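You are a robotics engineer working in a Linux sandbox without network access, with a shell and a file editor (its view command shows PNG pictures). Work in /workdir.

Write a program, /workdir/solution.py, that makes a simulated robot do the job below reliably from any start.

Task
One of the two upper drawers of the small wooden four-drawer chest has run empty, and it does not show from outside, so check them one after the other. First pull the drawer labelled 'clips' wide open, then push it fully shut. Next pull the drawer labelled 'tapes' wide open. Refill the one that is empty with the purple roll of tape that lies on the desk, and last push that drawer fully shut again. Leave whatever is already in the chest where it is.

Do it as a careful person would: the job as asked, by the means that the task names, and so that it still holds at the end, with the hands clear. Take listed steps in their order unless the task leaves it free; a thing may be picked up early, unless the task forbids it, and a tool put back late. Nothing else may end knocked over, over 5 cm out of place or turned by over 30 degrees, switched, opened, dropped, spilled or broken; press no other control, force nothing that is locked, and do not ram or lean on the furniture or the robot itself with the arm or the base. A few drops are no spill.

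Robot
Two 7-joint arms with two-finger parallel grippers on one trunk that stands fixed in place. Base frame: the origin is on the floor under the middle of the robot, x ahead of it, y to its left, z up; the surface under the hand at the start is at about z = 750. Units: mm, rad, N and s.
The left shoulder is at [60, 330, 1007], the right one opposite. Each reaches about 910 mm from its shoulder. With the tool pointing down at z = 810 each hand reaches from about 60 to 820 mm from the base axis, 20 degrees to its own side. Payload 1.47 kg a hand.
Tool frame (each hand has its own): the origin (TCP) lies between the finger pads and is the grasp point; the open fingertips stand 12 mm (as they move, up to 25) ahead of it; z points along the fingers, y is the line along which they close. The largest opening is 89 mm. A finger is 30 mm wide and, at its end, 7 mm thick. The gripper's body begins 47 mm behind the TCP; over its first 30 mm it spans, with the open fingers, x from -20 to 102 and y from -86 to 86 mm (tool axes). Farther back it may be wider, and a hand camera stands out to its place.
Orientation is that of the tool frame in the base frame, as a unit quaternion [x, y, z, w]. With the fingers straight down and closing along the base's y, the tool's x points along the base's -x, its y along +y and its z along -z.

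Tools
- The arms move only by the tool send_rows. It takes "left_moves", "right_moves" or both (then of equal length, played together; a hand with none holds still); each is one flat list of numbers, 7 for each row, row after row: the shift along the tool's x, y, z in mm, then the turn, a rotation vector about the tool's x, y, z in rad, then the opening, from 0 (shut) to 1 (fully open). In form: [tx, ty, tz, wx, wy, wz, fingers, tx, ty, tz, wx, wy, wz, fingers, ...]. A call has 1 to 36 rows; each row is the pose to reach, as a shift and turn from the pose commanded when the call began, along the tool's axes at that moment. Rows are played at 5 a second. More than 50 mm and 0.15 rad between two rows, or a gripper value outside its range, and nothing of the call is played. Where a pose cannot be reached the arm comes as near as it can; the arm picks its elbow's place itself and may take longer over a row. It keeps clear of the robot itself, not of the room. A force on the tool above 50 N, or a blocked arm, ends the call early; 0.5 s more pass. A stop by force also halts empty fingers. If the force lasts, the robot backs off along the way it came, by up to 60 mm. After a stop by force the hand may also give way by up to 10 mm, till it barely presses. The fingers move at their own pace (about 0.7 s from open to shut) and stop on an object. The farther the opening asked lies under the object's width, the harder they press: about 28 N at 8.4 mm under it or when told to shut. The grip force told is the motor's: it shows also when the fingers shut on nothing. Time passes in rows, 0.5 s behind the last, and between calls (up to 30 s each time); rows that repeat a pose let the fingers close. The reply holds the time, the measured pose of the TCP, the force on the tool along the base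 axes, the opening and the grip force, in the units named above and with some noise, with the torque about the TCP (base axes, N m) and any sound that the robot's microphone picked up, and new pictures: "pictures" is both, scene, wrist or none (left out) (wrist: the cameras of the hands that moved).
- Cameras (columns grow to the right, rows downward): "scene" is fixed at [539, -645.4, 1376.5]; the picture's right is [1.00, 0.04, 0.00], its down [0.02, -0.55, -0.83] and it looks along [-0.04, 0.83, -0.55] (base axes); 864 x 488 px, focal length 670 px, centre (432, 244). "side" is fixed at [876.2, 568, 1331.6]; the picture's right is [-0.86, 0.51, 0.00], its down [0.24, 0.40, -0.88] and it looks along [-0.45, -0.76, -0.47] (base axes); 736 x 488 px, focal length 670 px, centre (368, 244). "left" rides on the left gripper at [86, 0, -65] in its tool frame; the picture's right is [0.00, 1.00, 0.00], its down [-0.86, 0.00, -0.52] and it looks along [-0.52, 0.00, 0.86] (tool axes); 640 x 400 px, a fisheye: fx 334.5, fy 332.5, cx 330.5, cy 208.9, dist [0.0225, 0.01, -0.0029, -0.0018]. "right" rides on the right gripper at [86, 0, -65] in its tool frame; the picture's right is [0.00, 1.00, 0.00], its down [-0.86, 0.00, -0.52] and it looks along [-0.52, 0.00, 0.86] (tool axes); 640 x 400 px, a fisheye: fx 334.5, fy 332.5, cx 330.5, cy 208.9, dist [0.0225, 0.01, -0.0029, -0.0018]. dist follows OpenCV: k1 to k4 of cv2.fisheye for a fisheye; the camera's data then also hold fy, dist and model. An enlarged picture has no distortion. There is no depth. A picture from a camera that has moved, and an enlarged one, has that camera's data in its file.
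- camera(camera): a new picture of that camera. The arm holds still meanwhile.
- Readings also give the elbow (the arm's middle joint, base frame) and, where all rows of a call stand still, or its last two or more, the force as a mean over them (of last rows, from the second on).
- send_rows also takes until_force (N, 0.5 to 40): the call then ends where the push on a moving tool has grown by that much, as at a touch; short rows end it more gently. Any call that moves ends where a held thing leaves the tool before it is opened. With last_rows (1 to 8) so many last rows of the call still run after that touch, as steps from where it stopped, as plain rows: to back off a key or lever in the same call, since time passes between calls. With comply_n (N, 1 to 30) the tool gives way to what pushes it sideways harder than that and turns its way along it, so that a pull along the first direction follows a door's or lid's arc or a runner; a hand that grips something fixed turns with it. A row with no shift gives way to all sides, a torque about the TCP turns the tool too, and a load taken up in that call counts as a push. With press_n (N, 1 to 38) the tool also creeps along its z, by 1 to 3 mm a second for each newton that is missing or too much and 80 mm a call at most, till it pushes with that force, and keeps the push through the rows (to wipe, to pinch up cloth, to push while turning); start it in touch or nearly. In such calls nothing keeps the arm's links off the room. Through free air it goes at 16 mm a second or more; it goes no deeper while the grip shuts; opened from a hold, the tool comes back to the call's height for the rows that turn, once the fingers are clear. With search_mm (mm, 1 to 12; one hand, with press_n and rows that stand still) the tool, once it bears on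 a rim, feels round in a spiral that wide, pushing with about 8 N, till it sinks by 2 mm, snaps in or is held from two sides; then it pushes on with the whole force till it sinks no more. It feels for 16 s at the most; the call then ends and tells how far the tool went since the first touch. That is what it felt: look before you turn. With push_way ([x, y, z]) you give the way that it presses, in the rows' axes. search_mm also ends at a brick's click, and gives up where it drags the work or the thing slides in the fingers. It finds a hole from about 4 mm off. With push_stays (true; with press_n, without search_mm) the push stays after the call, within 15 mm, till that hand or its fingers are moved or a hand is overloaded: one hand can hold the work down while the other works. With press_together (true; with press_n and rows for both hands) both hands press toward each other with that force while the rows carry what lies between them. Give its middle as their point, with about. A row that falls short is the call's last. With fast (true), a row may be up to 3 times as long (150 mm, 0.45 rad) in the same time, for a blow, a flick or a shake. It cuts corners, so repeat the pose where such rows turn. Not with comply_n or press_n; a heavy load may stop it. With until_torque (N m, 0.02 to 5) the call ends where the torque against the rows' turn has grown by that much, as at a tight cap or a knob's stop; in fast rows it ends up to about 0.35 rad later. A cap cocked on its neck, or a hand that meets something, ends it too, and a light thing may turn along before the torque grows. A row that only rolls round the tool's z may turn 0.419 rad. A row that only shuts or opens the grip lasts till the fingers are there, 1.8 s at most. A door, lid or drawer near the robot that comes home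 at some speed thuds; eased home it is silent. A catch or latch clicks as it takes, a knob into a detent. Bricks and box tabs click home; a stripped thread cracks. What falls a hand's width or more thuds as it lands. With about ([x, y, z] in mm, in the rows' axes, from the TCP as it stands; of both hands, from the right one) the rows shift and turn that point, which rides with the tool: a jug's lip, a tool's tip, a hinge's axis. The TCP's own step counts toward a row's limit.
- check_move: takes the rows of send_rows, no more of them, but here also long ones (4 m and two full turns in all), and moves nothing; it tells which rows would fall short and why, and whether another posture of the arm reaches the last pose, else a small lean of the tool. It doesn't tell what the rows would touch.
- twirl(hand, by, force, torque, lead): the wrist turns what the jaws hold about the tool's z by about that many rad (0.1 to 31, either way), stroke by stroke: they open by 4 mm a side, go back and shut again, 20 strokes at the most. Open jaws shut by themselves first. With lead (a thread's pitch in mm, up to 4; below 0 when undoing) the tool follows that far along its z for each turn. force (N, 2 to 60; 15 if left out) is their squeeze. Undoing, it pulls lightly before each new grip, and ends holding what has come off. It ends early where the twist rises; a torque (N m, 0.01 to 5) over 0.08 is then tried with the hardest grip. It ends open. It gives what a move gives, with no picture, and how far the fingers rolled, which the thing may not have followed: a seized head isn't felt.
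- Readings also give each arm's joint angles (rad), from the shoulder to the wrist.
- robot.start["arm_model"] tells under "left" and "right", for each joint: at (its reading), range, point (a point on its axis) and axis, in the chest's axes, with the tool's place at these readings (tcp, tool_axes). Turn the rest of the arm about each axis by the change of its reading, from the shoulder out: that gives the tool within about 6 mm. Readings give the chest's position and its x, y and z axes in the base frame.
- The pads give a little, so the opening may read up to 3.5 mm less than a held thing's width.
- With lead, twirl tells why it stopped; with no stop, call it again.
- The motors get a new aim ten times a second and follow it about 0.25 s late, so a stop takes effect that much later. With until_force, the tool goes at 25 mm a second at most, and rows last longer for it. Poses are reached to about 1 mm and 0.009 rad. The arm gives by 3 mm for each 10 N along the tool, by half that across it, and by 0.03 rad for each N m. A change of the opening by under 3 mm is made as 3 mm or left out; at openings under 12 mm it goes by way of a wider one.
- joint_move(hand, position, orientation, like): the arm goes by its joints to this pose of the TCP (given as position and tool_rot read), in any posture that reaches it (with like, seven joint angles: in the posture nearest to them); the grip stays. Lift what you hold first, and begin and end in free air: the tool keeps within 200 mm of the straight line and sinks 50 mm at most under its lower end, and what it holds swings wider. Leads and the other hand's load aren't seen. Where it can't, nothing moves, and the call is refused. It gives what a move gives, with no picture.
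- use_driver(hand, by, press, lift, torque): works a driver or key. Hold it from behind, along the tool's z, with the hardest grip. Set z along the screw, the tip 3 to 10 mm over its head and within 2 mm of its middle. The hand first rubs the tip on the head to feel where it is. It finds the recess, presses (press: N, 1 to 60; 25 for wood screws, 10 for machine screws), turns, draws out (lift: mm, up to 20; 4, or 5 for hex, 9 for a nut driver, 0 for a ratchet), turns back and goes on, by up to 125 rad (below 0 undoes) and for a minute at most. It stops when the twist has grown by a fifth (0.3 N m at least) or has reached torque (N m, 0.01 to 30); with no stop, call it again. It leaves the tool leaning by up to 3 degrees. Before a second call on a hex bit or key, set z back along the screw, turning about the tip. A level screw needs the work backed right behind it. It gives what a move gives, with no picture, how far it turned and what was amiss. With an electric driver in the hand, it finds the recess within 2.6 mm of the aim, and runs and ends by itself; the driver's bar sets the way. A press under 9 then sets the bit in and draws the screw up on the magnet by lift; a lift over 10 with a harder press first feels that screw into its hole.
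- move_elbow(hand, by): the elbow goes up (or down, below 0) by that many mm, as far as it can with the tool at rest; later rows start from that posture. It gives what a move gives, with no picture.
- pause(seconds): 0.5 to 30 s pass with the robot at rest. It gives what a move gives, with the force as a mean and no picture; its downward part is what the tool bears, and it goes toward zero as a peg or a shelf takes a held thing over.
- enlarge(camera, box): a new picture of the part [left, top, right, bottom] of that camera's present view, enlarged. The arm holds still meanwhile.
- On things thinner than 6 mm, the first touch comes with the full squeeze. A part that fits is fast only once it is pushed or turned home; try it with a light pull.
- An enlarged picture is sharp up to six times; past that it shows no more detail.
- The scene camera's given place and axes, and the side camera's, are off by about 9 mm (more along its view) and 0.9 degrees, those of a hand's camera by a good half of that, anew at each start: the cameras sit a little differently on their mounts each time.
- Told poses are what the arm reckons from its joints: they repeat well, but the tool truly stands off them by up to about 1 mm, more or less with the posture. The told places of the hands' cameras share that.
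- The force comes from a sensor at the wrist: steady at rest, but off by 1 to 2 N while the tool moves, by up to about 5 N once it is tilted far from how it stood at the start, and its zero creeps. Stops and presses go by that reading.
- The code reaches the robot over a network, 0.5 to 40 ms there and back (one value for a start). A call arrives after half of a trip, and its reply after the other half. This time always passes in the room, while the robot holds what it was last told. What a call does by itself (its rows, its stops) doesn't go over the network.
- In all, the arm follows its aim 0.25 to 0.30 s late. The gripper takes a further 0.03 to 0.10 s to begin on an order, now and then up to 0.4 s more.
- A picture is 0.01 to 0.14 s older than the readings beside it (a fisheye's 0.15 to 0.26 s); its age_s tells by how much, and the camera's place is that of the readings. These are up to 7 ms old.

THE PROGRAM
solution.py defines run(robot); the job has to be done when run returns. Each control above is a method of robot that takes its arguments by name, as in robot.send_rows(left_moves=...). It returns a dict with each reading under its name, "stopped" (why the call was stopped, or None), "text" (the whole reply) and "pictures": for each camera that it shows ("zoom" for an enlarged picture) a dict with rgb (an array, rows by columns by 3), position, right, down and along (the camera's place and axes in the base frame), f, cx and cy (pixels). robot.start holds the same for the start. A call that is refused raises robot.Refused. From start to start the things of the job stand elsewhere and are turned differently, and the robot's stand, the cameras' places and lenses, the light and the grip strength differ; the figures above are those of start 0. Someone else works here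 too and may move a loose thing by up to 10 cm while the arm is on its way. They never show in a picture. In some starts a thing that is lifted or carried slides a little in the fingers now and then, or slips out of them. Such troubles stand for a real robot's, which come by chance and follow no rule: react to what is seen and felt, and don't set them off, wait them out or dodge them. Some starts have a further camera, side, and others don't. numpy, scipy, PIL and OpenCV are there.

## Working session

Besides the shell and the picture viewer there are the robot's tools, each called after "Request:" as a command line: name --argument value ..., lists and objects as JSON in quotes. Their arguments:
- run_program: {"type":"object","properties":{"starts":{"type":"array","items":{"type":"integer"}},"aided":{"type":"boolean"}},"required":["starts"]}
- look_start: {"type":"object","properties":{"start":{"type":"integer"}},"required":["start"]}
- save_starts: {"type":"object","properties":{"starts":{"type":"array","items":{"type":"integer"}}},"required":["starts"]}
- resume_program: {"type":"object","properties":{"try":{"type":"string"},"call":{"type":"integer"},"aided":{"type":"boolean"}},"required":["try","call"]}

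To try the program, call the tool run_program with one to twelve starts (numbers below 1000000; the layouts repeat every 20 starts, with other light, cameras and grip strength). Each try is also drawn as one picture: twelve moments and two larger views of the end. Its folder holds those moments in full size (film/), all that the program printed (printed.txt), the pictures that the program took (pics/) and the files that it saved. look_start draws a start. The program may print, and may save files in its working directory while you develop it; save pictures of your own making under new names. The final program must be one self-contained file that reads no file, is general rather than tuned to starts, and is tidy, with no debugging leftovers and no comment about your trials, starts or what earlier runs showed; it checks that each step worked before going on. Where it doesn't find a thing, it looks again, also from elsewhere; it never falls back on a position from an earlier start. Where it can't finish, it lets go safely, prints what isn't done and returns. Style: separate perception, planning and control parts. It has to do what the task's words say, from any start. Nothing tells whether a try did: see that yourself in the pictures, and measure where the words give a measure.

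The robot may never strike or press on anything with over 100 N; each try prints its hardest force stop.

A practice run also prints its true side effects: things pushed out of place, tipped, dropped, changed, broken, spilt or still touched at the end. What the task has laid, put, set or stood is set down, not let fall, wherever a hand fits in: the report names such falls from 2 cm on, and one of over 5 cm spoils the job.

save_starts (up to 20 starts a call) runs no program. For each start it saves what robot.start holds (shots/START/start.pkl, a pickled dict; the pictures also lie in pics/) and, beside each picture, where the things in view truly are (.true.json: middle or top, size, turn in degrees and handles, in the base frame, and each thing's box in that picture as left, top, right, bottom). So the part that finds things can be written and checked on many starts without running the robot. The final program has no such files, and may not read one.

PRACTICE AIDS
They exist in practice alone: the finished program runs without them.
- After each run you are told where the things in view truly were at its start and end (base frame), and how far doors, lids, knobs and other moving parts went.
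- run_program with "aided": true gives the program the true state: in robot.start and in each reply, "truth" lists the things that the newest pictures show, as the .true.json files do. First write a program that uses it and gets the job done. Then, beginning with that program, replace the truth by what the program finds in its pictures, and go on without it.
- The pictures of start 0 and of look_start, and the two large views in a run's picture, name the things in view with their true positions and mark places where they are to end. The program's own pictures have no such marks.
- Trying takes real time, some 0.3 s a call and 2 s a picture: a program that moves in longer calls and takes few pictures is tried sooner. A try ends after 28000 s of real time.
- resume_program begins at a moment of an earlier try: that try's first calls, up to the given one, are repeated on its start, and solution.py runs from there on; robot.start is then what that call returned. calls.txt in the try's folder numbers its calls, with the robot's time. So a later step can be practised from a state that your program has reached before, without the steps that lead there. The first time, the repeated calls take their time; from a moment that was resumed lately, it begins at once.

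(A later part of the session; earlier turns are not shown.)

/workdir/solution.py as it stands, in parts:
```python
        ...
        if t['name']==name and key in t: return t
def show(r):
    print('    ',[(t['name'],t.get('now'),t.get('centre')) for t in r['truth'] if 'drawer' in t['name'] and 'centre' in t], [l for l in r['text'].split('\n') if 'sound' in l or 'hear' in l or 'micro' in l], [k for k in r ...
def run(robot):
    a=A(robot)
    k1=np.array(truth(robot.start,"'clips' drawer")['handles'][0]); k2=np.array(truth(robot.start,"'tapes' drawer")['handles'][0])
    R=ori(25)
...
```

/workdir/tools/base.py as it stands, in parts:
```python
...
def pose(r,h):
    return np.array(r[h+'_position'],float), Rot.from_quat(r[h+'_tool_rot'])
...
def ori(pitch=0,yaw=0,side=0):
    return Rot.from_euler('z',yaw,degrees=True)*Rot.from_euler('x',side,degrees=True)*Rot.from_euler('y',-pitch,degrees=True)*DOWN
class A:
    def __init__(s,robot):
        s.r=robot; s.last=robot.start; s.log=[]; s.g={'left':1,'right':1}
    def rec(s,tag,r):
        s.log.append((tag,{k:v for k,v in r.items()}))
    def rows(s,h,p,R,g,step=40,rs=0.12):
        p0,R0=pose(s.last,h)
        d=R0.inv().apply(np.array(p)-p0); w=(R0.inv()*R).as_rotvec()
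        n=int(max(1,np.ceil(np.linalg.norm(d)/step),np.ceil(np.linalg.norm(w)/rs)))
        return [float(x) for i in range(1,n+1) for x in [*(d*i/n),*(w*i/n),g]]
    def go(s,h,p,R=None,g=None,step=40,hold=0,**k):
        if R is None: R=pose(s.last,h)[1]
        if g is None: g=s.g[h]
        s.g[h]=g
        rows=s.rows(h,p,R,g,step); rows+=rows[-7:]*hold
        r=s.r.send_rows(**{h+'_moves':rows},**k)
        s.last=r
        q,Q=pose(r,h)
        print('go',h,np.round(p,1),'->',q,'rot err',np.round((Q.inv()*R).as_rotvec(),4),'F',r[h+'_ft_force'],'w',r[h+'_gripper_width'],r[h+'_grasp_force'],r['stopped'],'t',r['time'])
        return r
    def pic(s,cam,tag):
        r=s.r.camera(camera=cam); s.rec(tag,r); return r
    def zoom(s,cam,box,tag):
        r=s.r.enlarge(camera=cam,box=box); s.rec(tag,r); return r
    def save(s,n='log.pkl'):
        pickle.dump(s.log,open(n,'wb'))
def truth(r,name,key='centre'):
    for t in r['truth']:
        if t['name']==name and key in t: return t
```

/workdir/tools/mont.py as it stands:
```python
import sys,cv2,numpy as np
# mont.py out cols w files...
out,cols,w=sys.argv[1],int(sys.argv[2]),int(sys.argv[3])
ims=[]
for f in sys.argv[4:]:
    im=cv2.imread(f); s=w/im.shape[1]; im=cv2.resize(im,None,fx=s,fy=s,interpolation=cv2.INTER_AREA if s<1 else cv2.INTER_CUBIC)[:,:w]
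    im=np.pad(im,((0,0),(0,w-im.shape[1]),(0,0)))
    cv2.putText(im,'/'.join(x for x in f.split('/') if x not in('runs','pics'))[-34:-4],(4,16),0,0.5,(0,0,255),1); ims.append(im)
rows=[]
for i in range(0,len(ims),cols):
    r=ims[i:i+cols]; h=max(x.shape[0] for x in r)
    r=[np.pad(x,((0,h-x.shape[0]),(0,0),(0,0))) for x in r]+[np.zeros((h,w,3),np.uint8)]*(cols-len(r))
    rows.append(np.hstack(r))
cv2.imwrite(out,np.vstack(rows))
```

Request:
run_program --starts '[0]' --aided true

```text
start 0: the program ran to its end; ended at 76 s after 64 calls; force stops 0; side effects: none; picture: runs/003_start0/film.png
truly, at the start (base frame, mm): 'clips' drawer middle [751.0, -139.0, 817.0], slid to 0.0 (shut 0.0, open 90.0); 'tapes' drawer middle [751.0, -70.0, 817.0], slid to 0.0 (shut 0.0, open 90.0); plum washi tape middle [445.0, 101.0, 758.0], turned 88.0 degrees; 'tapes' drawer top [759.0, -70.0, 805.0], turned -90.0 degrees; eraser middle [550.0, -250.0, 756.0], turned -90.0 degrees
truly, at the end (base frame, mm): 'clips' drawer middle [749.0, -135.0, 817.0], slid to 0.2 (shut 0.0, open 90.0); 'tapes' drawer middle [664.0, -69.0, 817.0], slid to 84.0 (shut 0.0, open 90.0); plum washi tape middle [445.0, 101.0, 758.0], turned 88.0 degrees; 'tapes' drawer top [671.0, -69.0, 805.0], turned -88.0 degrees; small drawer chest middle [758.0, -101.0, 799.0], turned -88.0 degrees; 'erasers' drawer middle [748.0, -66.0, 770.0], slid to 0.0 (shut 0.0, open 90.0); 'spare' drawer middle [749.0, -135.0, 770.0], slid to 0.1 (shut 0.0, open 90.0); label printer's power key middle [766.0, -284.0, 788.0], slid to -0.0 (shut 0.0, open 2.0); misspelt label middle [695.0, -290.0, 750.0], turned -66.0 degrees; eraser middle [550.0, -250.0, 756.0], turned -90.0 degrees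; print key middle [766.0, -332.0, 788.0], slid to -0.0 (shut 0.0, open 2.0); label printer middle [810.0, -310.0, 768.0], turned -90.0 degrees; cassette flap middle [840.0, -310.0, 785.0], turned to -0.0 degrees (shut 0.0, open 110.0); HB pencil middle [966.0, -135.0, 754.0], turned -90.0 degrees; 2B pencil middle [966.0, -168.0, 754.0], turned -92.0 degrees; sage brush pen middle [868.0, 196.0, 767.0], turned 13.0 degrees
truly, parts that move: 'clips' drawer slides from 0 (shut) to 90 (open) mm: 0 at the start, 0 to 90 on the way, 0.2 at the end; 'tapes' drawer slides from 0 (shut) to 90 (open) mm: 0 at the start, 0 to 90 on the way, 84 at the end; 'spare' drawer slides from 0 (shut) to 90 (open) mm: 0 at the start, 0 to 0.1 on the way, 0.1 at the end; 'erasers' drawer slides from 0 (shut) to 90 (open) mm: 0 at the start, 0 to 0 on the way, 0 at the end; label printer's power key slides from 0 (shut) to 2 (open) mm: -0 at the start, -0 to -0 on the way, -0 at the end; print key slides from 0 (shut) to 2 (open) mm: -0 at the start, -0 to -0 on the way, -0 at the end; cassette flap turns from 0 (shut) to 110 (open) degrees: -0 at the start, -0 to -0 on the way, -0 at the end; binder clip lever turns from 0 (shut) to 67 (open) degrees: -0 at the start, -0 to -0 on the way, -0 at the end
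8] rot err [-0.0004  0.0012 -0.002 ] F [0.3, 0.8, 0.0] w 12.8 28.4 None t 64.0
     [("'clips' drawer", 0.2, [754.0, -136.0, 817.0]), ("'tapes' drawer", 90.0, [663.0, -68.0, 817.0]), ("'erasers' drawer", 0.0, [753.0, -67.0, 770.0]), ('small drawer chest', None, [763.0, -101.0, 799.0]), ("'spare' drawer", 0.1, [754.0, -136.0, 770.0])] [] ['stopped', 'text', 'time', 'truth', 'pictures']
go right [582. -70. 825.] -> [582.8 -70.9 824.8] rot err [-0.0028  0.0012 -0.0035] F [2.1, -0.5, 0.1] w 12.8 28.7 None t 65.2
     [("'clips' drawer", 0.2, [753.0, -136.0, 817.0]), ("'tapes' drawer", 90.0, [662.0, -69.0, 817.0]), ("'erasers' drawer", 0.0, [752.0, -67.0, 770.0]), ('small drawer chest', None, [762.0, -101.0, 799.0]), ("'spare' drawer", 0.1, [754.0, -136.0, 770.0])] [] ['stopped', 'text', 'time', 'truth', 'pictures']
go right [580. -70. 825.] -> [579.4 -69.3 825.7] rot err [ 0.0004 -0.0007  0.002 ] F [0.5, -0.7, 0.1] w 12.8 27.8 None t 67.2
     [("'clips' drawer", 0.2, [750.0, -135.0, 818.0]), ("'tapes' drawer", 90.0, [658.0, -68.0, 818.0]), ("'erasers' drawer", 0.0, [748.0, -66.0, 771.0]), ('small drawer chest', None, [758.0, -100.0, 800.0]), ("'spare' drawer", 0.1, [750.0, -135.0, 771.0])] [] ['stopped', 'text', 'time', 'truth', 'pictures']
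go right [585. -70. 825.] -> [584.2 -69.5 825.1] rot err [ 0.0009 -0.0007  0.0039] F [-0.2, 0.7, 0.0] w 12.8 27.8 None t 68.4
     [("'clips' drawer", 0.2, [749.0, -135.0, 817.0]), ("'tapes' drawer", 84.7, [663.0, -68.0, 817.0]), ("'erasers' drawer", 0.0, [748.0, -66.0, 770.0]), ('small drawer chest', None, [758.0, -100.0, 800.0]), ("'spare' drawer", 0.1, [750.0, -135.0, 770.0])] [] ['stopped', 'text', 'time', 'truth', 'pictures']
go right [585. -70. 825.] -> [585.6 -70.8 825.4] rot err [-0.0009 -0.0007 -0.0039] F [0.3, -0.1, 0.0] w 35.5 0.1 None t 69.8
go right [565. -70. 835.] -> [564.7 -70.3 835.2] rot err [ 0.0035  0.0032 -0.0028] F [0.4, 0.3, -0.1] w 35.5 0.1 None t 71.2
go right [565. -70. 915.] -> [564.8 -69.4 914.8] rot err [-0.0015 -0.0007  0.0024] F [0.0, 0.4, 0.0] w 88.3 0.1 None t 73.6
go right [698. -70. 928.] -> [693.3 -70.7 926.5] rot err [-0.002   0.0132 -0.0001] F [0.1, 0.2, 0.3] w 88.3 0.1 None t 75.6
     [("'clips' drawer", 0.2, [749.0, -135.0, 817.0]), ("'tapes' drawer", 84.0, [664.0, -69.0, 817.0]), ('small drawer chest', None, [758.0, -101.0, 799.0]), ("'erasers' drawer", 0.0, [748.0, -66.0, 770.0]), ("'spare' drawer", 0.1, [749.0, -135.0, 770.0])] [] ['stopped', 'text', 'time', 'truth', 'pictures']
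```

```bash
cd /workdir; sed -e "s/('.\(spare\|erasers\). drawer[^)]*)//g; s/(\"'\(spare\|erasers\)' drawer[^)]*)//g; s/\['stopped.*//; s/rot err \[[^]]*\]//; s/ drawer//g; s/\.0\b//g" runs/003_start0/printed.txt | head -80 | cut -c1-170; P=runs/003_start0/pics; ls $P | grep png | tr '\n' ' '; python3 tools/mont.py view/a.jpg 3 640 $(ls $P/*.png | grep -v 000_)
```

```text
go right [ 638. -139.  848.] -> [ 638.2 -139.4  847.8]  F [-0.1, 0.2, -0.1] w 30.7 0 None t 3.2
go right [ 650. -139.  825.] -> [ 650.3 -138.5  824.8]  F [0.2, -0.1, -0.2] w 30.7 0.1 None t 4.5
go right [ 675. -139.  825.] -> [ 674.5 -139.7  825.7]  F [0.3, 0.2, -0.1] w 30.7 0.1 None t 6.2
go right [ 675. -139.  825.] -> [ 674.3 -139.5  825.7]  F [-1.5, -2.1, 2.3] w 12.8 27.8 None t 7.8
     [("'clips'", -0, [751, -140, 817]), ("'tapes'", 0.1, [751, -71, 817]), , ('small chest', None, [761, -105, 799]), ] [] 
[0.02, -0.02, -0.04]
go right [ 672. -139.  825.] -> [ 673.5 -139.6  825.8]  F [0.3, -2.4, 1.9] w 12.8 27.3 None t 9.1
     [("'clips'", 0.8, [751, -140, 817]), ("'tapes'", 0.1, [751, -71, 817]), , ('small chest', None, [761, -105, 799]), ] [] 
go right [ 665. -139.  825.] -> [ 664.9 -138.5  825.6]  F [0.3, -2.5, 3.1] w 12.8 27.9 None t 10.4
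     [("'clips'", 8.8, [742, -139, 817]), ("'tapes'", 0.1, [751, -70, 817]), , ('small chest', None, [760, -105, 799]), ] [] 
go right [ 645. -139.  825.] -> [ 645.8 -138.5  825.7]  F [0.3, -3.5, 4.2] w 12.8 28.1 None t 12
     [("'clips'", 28.2, [723, -139, 817]), ("'tapes'", 0.1, [751, -70, 817]), , ('small chest', None, [760, -105, 799]), ] [] 
go right [ 615. -139.  825.] -> [ 614.7 -138.5  825.4]  F [0.2, -1.9, 4.4] w 12.8 27.5 None t 13.8
     [("'clips'", 59.1, [692, -139, 817]), ("'tapes'", 0.1, [751, -70, 817]), , ('small chest', None, [760, -105, 799]), ] [] 
go right [ 595. -139.  825.] -> [ 594.  -138.3  823.7]  F [-0.3, -1.1, 3.3] w 12.8 27.4 None t 15.4
     [("'clips'", 78.5, [671, -139, 817]), ("'tapes'", 0.1, [750, -70, 818]), , ('small chest', None, [759, -105, 801]), ] [] 
go right [ 589. -139.  825.] -> [ 589.  -138.2  825.4]  F [0.4, -1.1, 3.1] w 12.8 28.2 None t 16.6
     [("'clips'", 84.7, [666, -139, 817]), ("'tapes'", 0.1, [751, -70, 817]), , ('small chest', None, [760, -105, 800]), ] [] 
go right [ 586. -139.  825.] -> [ 586.4 -138.1  825.2]  F [-0.1, -0.4, 3.1] w 12.8 27.4 None t 17.8
     [("'clips'", 87.4, [663, -139, 817]), ("'tapes'", 0.1, [751, -70, 817]), , ('small chest', None, [760, -105, 800]), ] [] 
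go right [ 584. -139.  825.] -> [ 583.2 -138.4  825. ]  F [0.8, 1.2, 2.8] w 12.8 28.1 None t 19
     [("'clips'", 90, [661, -139, 817]), ("'tapes'", 0.1, [751, -70, 818]), , ('small chest', None, [760, -105, 800]), ] [] 
go right [ 582. -139.  825.] -> [ 582.  -140.2  824.1]  F [1, 2.1, 2.3] w 12.8 28.2 None t 20.2
     [("'clips'", 90, [659, -140, 817]), ("'tapes'", 0.1, [748, -70, 818]), , ('small chest', None, [758, -104, 800]), ] [] 
go right [ 580. -139.  825.] -> [ 580.8 -140.8  824.5]  F [2.6, 0.2, 1.6] w 12.8 27.9 None t 21.4
     [("'clips'", 90, [658, -140, 817]), ("'tapes'", 0.1, [747, -70, 818]), , ('small chest', None, [757, -104, 800]), ] [] 
go right [ 585. -139.  825.] -> [ 584.4 -140.6  825.2]  F [-0.2, -2.4, 3.7] w 12.8 27.8 None t 22.6
     [("'clips'", 86.7, [662, -140, 817]), ("'tapes'", 0.1, [747, -70, 817]), , ('small chest', None, [757, -104, 800]), ] [] 
go right [ 585. -139.  825.] -> [ 584.8 -137.5  824.2]  F [0, 0, -0.1] w 35.5 0 None t 24
go right [ 565. -139.  835.] -> [ 565.3 -139.2  834.7]  F [0, 0.1, -0.1] w 35.5 0.2 None t 25.2
go right [ 565. -139.  915.] -> [ 565.3 -139.3  915.5]  F [0.5, 0.2, 0.3] w 89 0 None t 26.4
go right [ 698. -139.  928.] -> [ 697.5 -138.5  927.2]  F [0, 0, -0.1] w 89 0.1 None t 28.4
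     [("'clips'", 86.8, [662, -140, 817]), ("'tapes'", 0.1, [747, -70, 817]), ('small chest', None, [757, -104, 799]), , ] [] 
go right [ 565. -139.  915.] -> [ 565.  -138.6  915.1]  F [0.2, -0.4, -0.1] w 0 19.3 None t 30.1
go right [ 565. -139.  825.] -> [ 564.8 -139.3  825. ]  F [0.1, 0.3, 0.2] w 0 20.3 None t 31.7
go right [ 585. -139.  825.] -> [ 585.5 -138.5  825. ]  F [-0.1, -0.1, -0.2] w 0 19.5 None t 33.3
     [("'clips'", 73.8, [675, -140, 817]), ("'tapes'", 0.1, [747, -70, 817]), , ('small chest', None, [757, -104, 799]), ] [] 
go right [ 615. -139.  825.] -> [ 614.9 -139.2  824.6]  F [-0.1, 0, 0] w 0 20 None t 35.1
     [("'clips'", 44, [704, -140, 817]), ("'tapes'", 0.1, [747, -70, 817]), , ('small chest', None, [757, -104, 799]), ] [] 
go right [ 645. -139.  825.] -> [ 644.5 -139.5  825.7]  F [-0.1, 0, -0.1] w 0 19.3 None t 36.9
     [("'clips'", 13.8, [735, -139, 817]), ("'tapes'", 0.1, [747, -70, 817]), , ('small chest', None, [757, -104, 799]), ] [] 
go right [ 655. -139.  825.] -> [ 654.9 -138.6  824.7]  F [-0.1, -0.1, -0.2] w 0 19.3 None t 38.3
     [("'clips'", 4.1, [744, -139, 817]), ("'tapes'", 0.1, [747, -70, 817]), , ('small chest', None, [757, -104, 799]), ] [] 
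go right [ 660. -139.  825.] -> [ 660.4 -138.7  825.1]  F [-1.8, -0.6, -0.1] w 0 21.1 None t 40.3
     [("'clips'", -0, [750, -139, 817]), ("'tapes'", 0.1, [748, -70, 817]), , ('small chest', None, [758, -104, 799]), ] ['heard: thud'] 
go right [ 662. -139.  825.] -> [ 662.5 -139.   825.6]  F [-0.5, 0, -0.7] w 0 19.9 None t 41.5
     [("'clips'", -0, [752, -139, 817]), ("'tapes'", 0.1, [750, -70, 817]), , ('small chest', None, [760, -104, 799]), ] [] 
go right [ 664. -139.  825.] -> [ 663.2 -138.6  824.6]  F [-1.2, 0.4, -0.6] w 0 19.3 None t 42.7
     [("'clips'", -0, [752, -139, 817]), ("'tapes'", 0.1, [750, -70, 817]), , ('small chest', None, [760, -104, 799]), ] [] 
go right [ 666. -139.  825.] -> [ 666.7 -139.4  825.1]  F [-1.9, -0.4, -0.3] w 0 19.7 None t 43.9
     [("'clips'", -0, [756, -140, 817]), ("'tapes'", 0.1, [752, -71, 817]), , ('small chest', None, [763, -105, 799]), ] [] 
go right [ 668. -139.  825.] -> [ 667.4 -139.5  825.3]  F [-1.3, -0.3, -0.5] w 0 20 None t 45.1
     [("'clips'", -0, [756, -140, 817]), ("'tapes'", 0.1, [752, -72, 817]), , ('small chest', None, [764, -105, 799]), ] [] 
go right [ 670. -139.  825.] -> [ 669.9 -138.2  825.2]  F [-1.6, -0.1, -0.9] w 0 19.6 None t 46.2
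     [("'clips'", -0, [759, -140, 817]), ("'tapes'", 0.1, [754, -71, 817]), , ('small chest', None, [765, -105, 799]), ] [] 
go right [ 640. -139.  825.] -> [ 640.9 -139.6  825. ]  F [0.1, 0.1, -0.3] w 0 19.5 None t 47.4
go right [650. -70. 825.] -> [649.7 -70.7 823.8]  F [0.1, 0, 0] w 30.7 0 None t 49.7
go right [675. -70. 825.] -> [675.1 -70.  825. ]  F [0.1, -0.2, 0] w 30.7 0 None t 51.5
go right [675. -70. 825.] -> [674.4 -70.5 825.1]  F [0.2, -1.6, 0] w 12.8 27.9 None t 53.1
     [("'clips'", 0.2, [757, -137, 817]), ("'tapes'", 1, [753, -68, 817]), , ('small chest', None, [765, -103, 799]), ] [] 
[-0.07, 0.04, -0.05]
go right [672. -70. 825.] -> [672.1 -68.9 824.9]  F [0, -0.7, -0.1] w 12.8 28.1 None t 54.3
     [("'clips'", 0.2, [756, -136, 817]), ("'tapes'", 3, [751, -68, 817]), , ('small chest', None, [764, -102, 799]), ] [] 
go right [665. -70. 825.] -> [665.4 -69.5 824.9]  F [-0.2, 1.1, 0] w 12.8 27.9 None t 55.5
     [("'clips'", 0.2, [756, -137, 817]), ("'tapes'", 9.8, [744, -68, 817]), , ('small chest', None, [764, -102, 799]), ] [] 
go right [645. -70. 825.] -> [644.4 -70.9 824.9]  F [0, 0.5, -0.3] w 12.8 27.8 None t 57.1
     [("'clips'", 0.2, [756, -137, 817]), ("'tapes'", 30.3, [723, -69, 817]), , ('small chest', None, [764, -102, 799]), ] [] 
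go right [615. -70. 825.] -> [615.6 -69.9 824.8]  F [0.1, -0.8, -0.3] w 12.8 28 None t 58.9
     [("'clips'", 0.2, [755, -136, 817]), ("'tapes'", 58.9, [694, -69, 817]), , ('small chest', None, [763, -101, 799]), ] [] 
go right [595. -70. 825.] -> [594.6 -69.9 824.8]  F [0.4, -0.2, -0.1] w 12.8 28 None t 60.4
     [("'clips'", 0.2, [755, -136, 817]), ("'tapes'", 79.6, [674, -69, 817]), , ('small chest', None, [763, -101, 799]), ] [] 
go right [589. -70. 825.] -> [589.1 -70.4 825.3]  F [0, -0.1, -0.1] w 12.8 28.1 None t 61.6
     [("'clips'", 0.2, [755, -136, 817]), ("'tapes'", 85.4, [668, -69, 818]), , ('small chest', None, [763, -101, 800]), ] [] 
go right [586. -70. 825.] -> [586.2 -69.7 825. ]  F [0.3, -0.6, -0.3] w 12.8 27.4 None t 62.8
     [("'clips'", 0.2, [755, -136, 817]), ("'tapes'", 88.1, [665, -69, 817]), , ('small chest', None, [763, -101, 799]), ] [] 
go right [584. -70. 825.] -> [584.2 -69.2 824.8]  F [0.3, 0.8, 0] w 12.8 28.4 None t 64
     [("'clips'", 0.2, [754, -136, 817]), ("'tapes'", 90, [663, -68, 817]), , ('small chest', None, [763, -101, 799]), ] [] 
go right [582. -70. 825.] -> [582.8 -70.9 824.8]  F [2.1, -0.5, 0.1] w 12.8 28.7 None t 65.2
     [("'clips'", 0.2, [753, -136, 817]), ("'tapes'", 90, [662, -69, 817]), , ('small chest', None, [762, -101, 799]), ] [] 
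go right [580. -70. 825.] -> [579.4 -69.3 825.7]  F [0.5, -0.7, 0.1] w 12.8 27.8 None t 67.2
000_left.png 000_right.png 000_scene.png 000_side.png 002_right.png 007_right.png 021_right.png 022_scene.png 028_right.png 029_zoom.png 030_zoom.png 047_right.png 052_right.png 067_right.png 068_scene.png 074_right.png 075_zoom.png 076_zoom.png 
```

View /workdir/view/a.jpg

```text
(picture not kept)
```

```bash
cd /workdir; python3 - <<'E'
s=open('tools/base.py').read()
s=s.replace("s.g={'left':1,'right':1}","s.g={'left':1,'right':1}; s.cmd={h:pose(s.last,h) for h in s.g}")
s=s.replace("        p0,R0=pose(s.last,h)\n","        p0,R0=s.cmd[h]\n")
s=s.replace("if R is None: R=pose(s.last,h)[1]","if R is None: R=s.cmd[h][1]")
s=s.replace("        q,Q=pose(r,h)\n","        q,Q=pose(r,h)\n        s.cmd[h]=(np.array(p,float),R) if (not r['stopped'] and np.linalg.norm(q-p)<3) else (q,Q)\n")
s=s.replace("""print('go',h,np.round(p,1),'->',q,'rot err',np.round((Q.inv()*R).as_rotvec(),4),""","""print('go',np.round(p,1),'err',np.round(q-p,1),round((Q.inv()*R).magnitude(),3),""")
s+='''
def show(r):
    print('    ',[(t['name'][:6],t.get('now',t.get('tilt')),t.get('centre')) for t in r['truth'] if t['name'][:6] in ("'tapes","small ","plum w") and 'centre' in t], [l for l in r['text'].split('\\n') if 'hear' in l])
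'''
open('tools/base.py','w').write(s)
E
cat tools/base.py > solution.py; cat >> solution.py <<'E'
def run(robot):
    a=A(robot)
    k=np.array(truth(robot.start,"'tapes' drawer")['handles'][0]); t=np.array(truth(robot.start,"plum washi tape")['centre'])
    a.go('left',[350,400,1100])
    R=ori(25)
    g=k+[-13,0,7]
    a.go('right',g+[-40,0,20],R,g=0.35,hold=2)
    a.go('right',g,R,step=8,hold=2)
    r=a.go('right',g,R,g=0,hold=4)
    r=a.go('right',g+[-91,0,0],R,step=8,hold=2); show(r)
    a.go('right',g+[-91,0,0],R,g=0.3,hold=3)
    a.go('right',g+[-110,0,10],R,step=10)
    R=ori(0,-90)
    a.go('right',t+[0,0,120],R,g=1); a.pic('right','t1')
    a.go('right',t+[0,0,60],R,g=0.75,hold=2); a.pic('right','t2')
    a.go('right',[t[0],t[1],750+5+23.7],R,step=10,hold=2); a.pic('right','t3')
    r=a.go('right',[t[0],t[1],750+5+23.7],R,g=0.3,hold=4); a.pic('right','t4'); show(r)
    r=a.go('right',[t[0],t[1],880],R,step=20);  a.pic('right','t5'); show(r)
    c=k+[13-90+42,0,0]
    r=a.go('right',[c[0],c[1],880],R,step=20,hold=2);  a.pic('right','p1'); show(r)
    a.zoom('scene',[470,250,670,480],'zs')
    for z in (860,850,845,840,836,833,830,828,826,824):
        r=a.go('right',[c[0],c[1],z],R,step=5,hold=2,until_force=4); show(r)
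        if z in (840,830): a.zoom('scene',[470,250,670,480],'zs'); a.pic('right','p')
        if r['stopped']: break
    a.pic('right','p')
    r=a.go('right',a.cmd['right'][0],R,g=48/89,hold=4); show(r)
    a.zoom('scene',[470,250,670,480],'zs')
    r=a.go('right',[c[0],c[1],890],R,step=10); show(r); a.pic('right','p')
    a.save()
E
```

```text
(no output)
```

Request:
run_program --starts '[0]' --aided true

```text
start 0: the program ran to its end; ended at 42 s after 33 calls; force stops 0; side effects: none; picture: runs/004_start0/film.png
truly, at the start (base frame, mm): 'clips' drawer middle [751.0, -139.0, 817.0], slid to 0.0 (shut 0.0, open 90.0); 'tapes' drawer middle [751.0, -70.0, 817.0], slid to 0.0 (shut 0.0, open 90.0); plum washi tape middle [445.0, 101.0, 758.0], turned 88.0 degrees; 'tapes' drawer top [759.0, -70.0, 805.0], turned -90.0 degrees; eraser middle [550.0, -250.0, 756.0], turned -90.0 degrees
truly, at the end (base frame, mm): 'clips' drawer middle [750.0, -139.0, 817.0], slid to 0.0 (shut 0.0, open 90.0); 'tapes' drawer middle [659.0, -71.0, 817.0], slid to 90.0 (shut 0.0, open 90.0); plum washi tape middle [651.0, -70.0, 813.0], turned 80.0 degrees; 'tapes' drawer top [667.0, -71.0, 805.0], turned -90.0 degrees; small drawer chest middle [759.0, -105.0, 799.0], turned -90.0 degrees; 'erasers' drawer middle [749.0, -70.0, 770.0], slid to 0.1 (shut 0.0, open 90.0); 'spare' drawer middle [750.0, -139.0, 770.0], slid to 0.0 (shut 0.0, open 90.0); eraser middle [550.0, -250.0, 756.0], turned -90.0 degrees; label printer's power key middle [766.0, -284.0, 788.0], slid to -0.0 (shut 0.0, open 2.0); misspelt label middle [695.0, -290.0, 750.0], turned -66.0 degrees; print key middle [766.0, -332.0, 788.0], slid to -0.0 (shut 0.0, open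 2.0); label printer middle [810.0, -310.0, 768.0], turned -90.0 degrees; cassette flap middle [840.0, -310.0, 785.0], turned to -0.0 degrees (shut 0.0, open 110.0); HB pencil middle [966.0, -135.0, 754.0], turned -90.0 degrees; 2B pencil middle [966.0, -168.0, 754.0], turned -92.0 degrees; sage brush pen middle [868.0, 196.0, 767.0], turned 13.0 degrees
truly, parts that move: 'clips' drawer slides from 0 (shut) to 90 (open) mm: 0 at the start, 0 to 0 on the way, 0 at the end; 'tapes' drawer slides from 0 (shut) to 90 (open) mm: 0 at the start, 0 to 90 on the way, 90 at the end; 'erasers' drawer slides from 0 (shut) to 90 (open) mm: 0 at the start, 0 to 0.1 on the way, 0.1 at the end; 'spare' drawer slides from 0 (shut) to 90 (open) mm: 0 at the start, 0 to 0.1 on the way, 0 at the end; label printer's power key slides from 0 (shut) to 2 (open) mm: -0 at the start, -0 to -0 on the way, -0 at the end; print key slides from 0 (shut) to 2 (open) mm: -0 at the start, -0 to -0 on the way, -0 at the end; cassette flap turns from 0 (shut) to 110 (open) degrees: -0 at the start, -0 to -0 on the way, -0 at the end
. ] 0.003 F [0.0, 0.0, 0.1] w 42.9 27.9 None t 24.8
     [("'tapes", 90.0, [661.0, -71.0, 817.0]), ('plum w', 0, [445.0, 101.0, 758.0]), ('small ', 0, [760.0, -105.0, 799.0])] []
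go [445. 101. 880.] err [ 0.  -0.4 -0.3] 0.003 F [0.0, -0.1, 0.0] w 42.9 27.7 None t 26.6
     [("'tapes", 90.0, [661.0, -71.0, 817.0]), ('plum w', 0, [445.0, 101.0, 859.0]), ('small ', 0, [760.0, -105.0, 799.0])] []
go [653. -70. 880.] err [ 0.1 -0.5  0.2] 0.006 F [0.0, -0.1, -0.1] w 42.2 27.9 None t 30.4
     [("'tapes", 90.0, [661.0, -71.0, 817.0]), ('plum w', 0, [653.0, -71.0, 859.0]), ('small ', 0, [760.0, -105.0, 799.0])] []
go [653. -70. 860.] err [ 0.  -0.2 -0.2] 0.003 F [0.1, 0.2, 0.0] w 42.2 28.2 None t 32.3
     [("'tapes", 90.0, [661.0, -71.0, 817.0]), ('plum w', 0, [653.0, -70.0, 839.0]), ('small ', 0, [760.0, -105.0, 799.0])] []
go [653. -70. 850.] err [ 0.1 -0.1  0.2] 0.003 F [-0.2, 0.0, 0.0] w 42.2 28.4 None t 33.6
     [("'tapes", 90.0, [661.0, -71.0, 817.0]), ('plum w', 0, [653.0, -70.0, 829.0]), ('small ', 0, [760.0, -105.0, 799.0])] []
go [653. -70. 845.] err [0.4 0.2 0.2] 0.003 F [0.1, 0.3, 0.0] w 42.2 27.9 None t 34.8
     [("'tapes", 90.0, [661.0, -71.0, 817.0]), ('plum w', 0, [653.0, -70.0, 824.0]), ('small ', 0, [760.0, -105.0, 799.0])] []
go [653. -70. 840.] err [-0.6  0.3  0.2] 0.003 F [0.2, 0.1, 0.1] w 42.2 28.2 None t 36.0
     [("'tapes", 90.0, [661.0, -71.0, 817.0]), ('plum w', 0, [653.0, -70.0, 819.0]), ('small ', 0, [760.0, -105.0, 799.0])] []
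go [653. -70. 836.] err [-0.3  0.2  0.2] 0.003 F [-0.2, 0.0, -0.2] w 42.2 27.8 None t 37.3
     [("'tapes", 90.0, [661.0, -71.0, 817.0]), ('plum w', 0, [653.0, -70.0, 815.0]), ('small ', 0, [760.0, -105.0, 799.0])] []
go [653. -70. 833.] err [0.  0.2 1.2] 0.003 F [0.0, 0.3, 0.3] w 42.2 27.8 stopped in row 3 (right hand): the force on the tool changed by as much as was asked; the commanded pose now lies on the row's line, as far along as the tool got t 38.4
     [("'tapes", 89.8, [661.0, -71.0, 817.0]), ('plum w', 0, [653.0, -70.0, 813.0]), ('small ', 0, [760.0, -105.0, 799.0])] []
go [653.  -69.8 834.2] err [ 0.3 -0.2  0. ] 0.003 F [1.5, -0.4, -0.3] w 48.0 0.2 None t 40.0
     [("'tapes", 90.0, [660.0, -71.0, 817.0]), ('plum w', 0, [652.0, -70.0, 813.0]), ('small ', 0, [759.0, -105.0, 799.0])] []
go [653. -70. 890.] err [-0.4 -0.4  0.3] 0.006 F [0.0, 0.1, -0.3] w 48.3 0.1 None t 41.9
     [("'tapes", 90.0, [659.0, -71.0, 817.0]), ('plum w', 0, [651.0, -70.0, 813.0]), ('small ', 0, [759.0, -105.0, 799.0])] []
```

```bash
cd /workdir; head -16 runs/004_start0/printed.txt | cut -c1-170; P=runs/004_start0/pics; python3 tools/mont.py view/a.jpg 4 480 $(ls $P/*right.png | grep -v 000_) $(ls $P/*zoom.png)
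```

```text
go [ 350  400 1100] err [-0.4  0.5 -0.5] 0.002 F [0.3, -0.2, 0.0] w 89.0 0.0 None t 2.4
go [635. -70. 845.] err [ 0.3 -0.2  0. ] 0.005 F [0.2, 0.1, -0.3] w 30.7 0.1 None t 5.6
go [675. -70. 825.] err [ 0.5  0.  -0.2] 0.003 F [0.2, 0.0, -0.1] w 30.7 0.1 None t 7.8
go [675. -70. 825.] err [ 0.4 -0.1 -0.3] 0.003 F [-0.1, -0.5, 0.0] w 12.8 27.7 None t 9.8
go [584. -70. 825.] err [ 0.5 -0.3 -0.2] 0.004 F [2.6, -0.3, 0.1] w 12.8 28.2 None t 13.2
     [("'tapes", 90.0, [661.0, -71.0, 817.0]), ('plum w', 0, [445.0, 101.0, 758.0]), ('small ', 0, [760.0, -105.0, 799.0])] []
go [584. -70. 825.] err [0.  0.  0.3] 0.004 F [0.2, 0.0, 0.2] w 26.2 0.1 None t 14.8
go [565. -70. 835.] err [-0.1 -0.2  0. ] 0.004 F [0.1, 0.2, 0.1] w 26.2 0.0 None t 16.0
go [445. 101. 878.] err [-0.2  0.4  0. ] 0.003 F [-0.1, -0.1, 0.0] w 89.0 0.1 None t 19.5
go [445. 101. 818.] err [-0.1 -0.4  0. ] 0.003 F [-0.1, 0.0, -0.1] w 66.9 0.0 None t 20.9
go [445.  101.  778.7] err [-0.1 -0.1  0. ] 0.003 F [0.0, 0.0, 0.0] w 66.9 0.2 None t 22.7
go [445.  101.  778.7] err [-0.1 -0.1  0. ] 0.003 F [0.0, 0.0, 0.1] w 42.9 27.9 None t 24.8
     [("'tapes", 90.0, [661.0, -71.0, 817.0]), ('plum w', 0, [445.0, 101.0, 758.0]), ('small ', 0, [760.0, -105.0, 799.0])] []
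go [445. 101. 880.] err [ 0.  -0.4 -0.3] 0.003 F [0.0, -0.1, 0.0] w 42.9 27.7 None t 26.6
     [("'tapes", 90.0, [661.0, -71.0, 817.0]), ('plum w', 0, [445.0, 101.0, 859.0]), ('small ', 0, [760.0, -105.0, 799.0])] []
go [653. -70. 880.] err [ 0.1 -0.5  0.2] 0.006 F [0.0, -0.1, -0.1] w 42.2 27.9 None t 30.4
```

View /workdir/view/a.jpg

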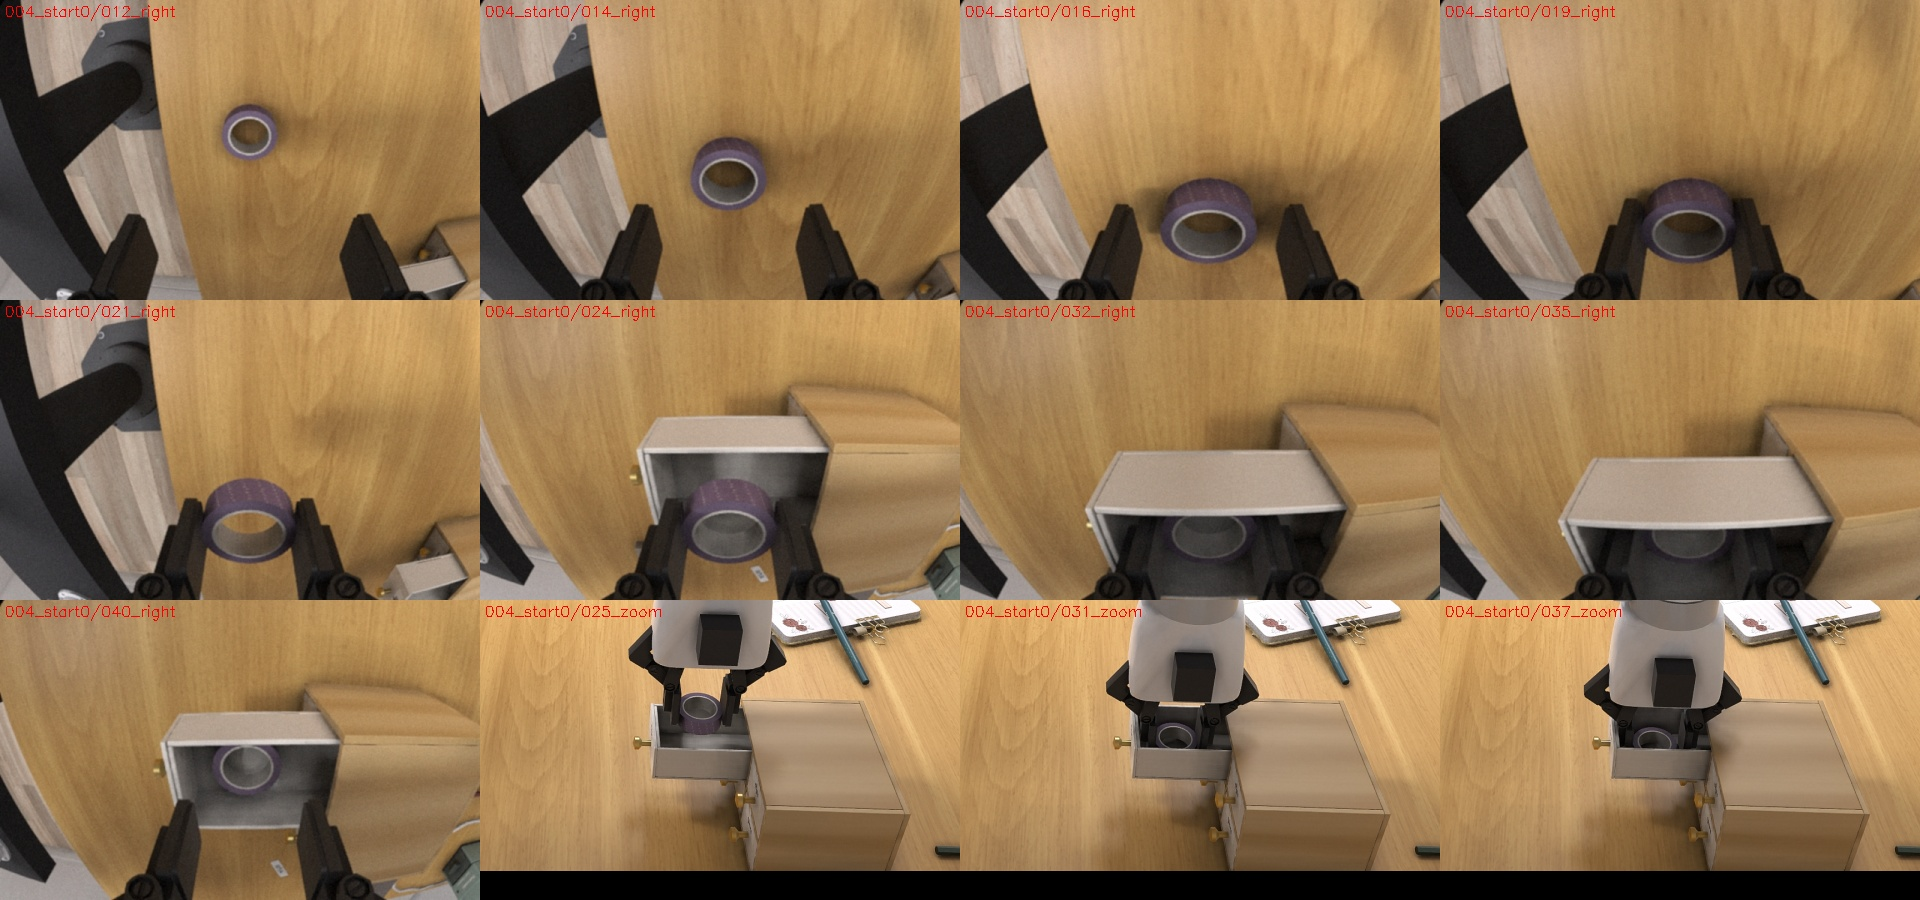

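```bash
cd /workdir; cat tools/base.py > solution.py; cat >> solution.py <<'E'
def campose(cam,R):
    return np.array(cam)-R.apply([86,0,-65])
def chk(a,h,p,R):
    p0,R0=a.cmd[h]
    d=R0.inv().apply(np.array(p)-p0); w=(R0.inv()*R).as_rotvec()
    r=a.r.check_move(**{h+'_moves':[*map(float,d),*map(float,w),1.0]})
    return r['text']
def run(robot):
    a=A(robot); a.rec('start',robot.start)
    t=np.array(truth(robot.start,"plum washi tape")['centre'])
    k1=np.array(truth(robot.start,"'clips' drawer")['handles'][0]); k2=np.array(truth(robot.start,"'tapes' drawer")['handles'][0])
    m=(k1+k2)/2
    def look(h,dist,elev,yaw,tag,side=0):
        R=ori(90-elev-31,yaw,side)
        c=m+[13,0,-18]-R.apply([-0.52,0,0.86])*dist
        a.go(h,campose(c,R),R,g=1,hold=1); a.pic(h,tag)
    look('left',300,45,-20,'cal');look('left',220,40,-45,'cal');look('left',220,35,0,'cal')
    a.go('left',[400,300,1000],ori(0,0))
    a.go('left',t+[-15,0,130],ori(10,0),hold=1); a.pic('left','tape')
    a.go('left',[350,400,1100],ori(0,0))
    look('right',300,45,0,'cal');look('right',220,40,-30,'cal');look('right',220,50,15,'cal');look('right',190,36,0,'front')
    a.zoom('right',[180,110,480,330],'frontz')
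    R=ori(25)
    for k in (k1,k2):
        g=k+[-14,0,7]
        a.go('right',g+[-25,0,10],R,g=0.35,hold=2)
        a.go('right',g,R,step=8,hold=1)
        r=a.go('right',g,R,g=0,hold=3)
        r=a.go('right',g+[-91,0,0],R,step=8,hold=1); show(r)
        a.go('right',g+[-91,0,0],R,g=0.3,hold=2)
        a.go('right',g+[-110,0,10],R,step=10)
        a.go('right',g+[-110,0,90],R,g=1)
        Q=ori(15)
        r=a.go('right',campose([k[0]+13-130,k[1],985],Q),Q,hold=1); a.pic('right','open')
        a.zoom('right',[230,0,430,220],'openz')
        if k is k1:
            a.go('right',g+[-110,0,90],R,g=0.0)
            a.go('right',g+[-115,0,0],R,g=0.0,hold=1)
            a.go('right',g+[-22,0,0],R,step=10)
            r=a.go('right',g+[-10,0,0],R,step=2,hold=1); show(r)
            a.go('right',g+[-35,0,0],R,step=10)
            look('right',190,36,0,'front')
            a.zoom('right',[180,110,480,330],'frontz')
    c=k2+[13-45,0,0]
    for side in (0,5,10,15):
        print('side',side,chk(a,'right',[c[0],c[1],885],ori(0,-90,side)),'|',chk(a,'right',[c[0],c[1],834],ori(0,-90,side)))
    Q=ori(5,-90,10)
    a.go('right',[c[0]-20,c[1]-20,910],Q,hold=1); a.pic('right','sideopen')
    print(a.last['right_joint angles'])
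    a.save()
E
```

```text
(no output)
```

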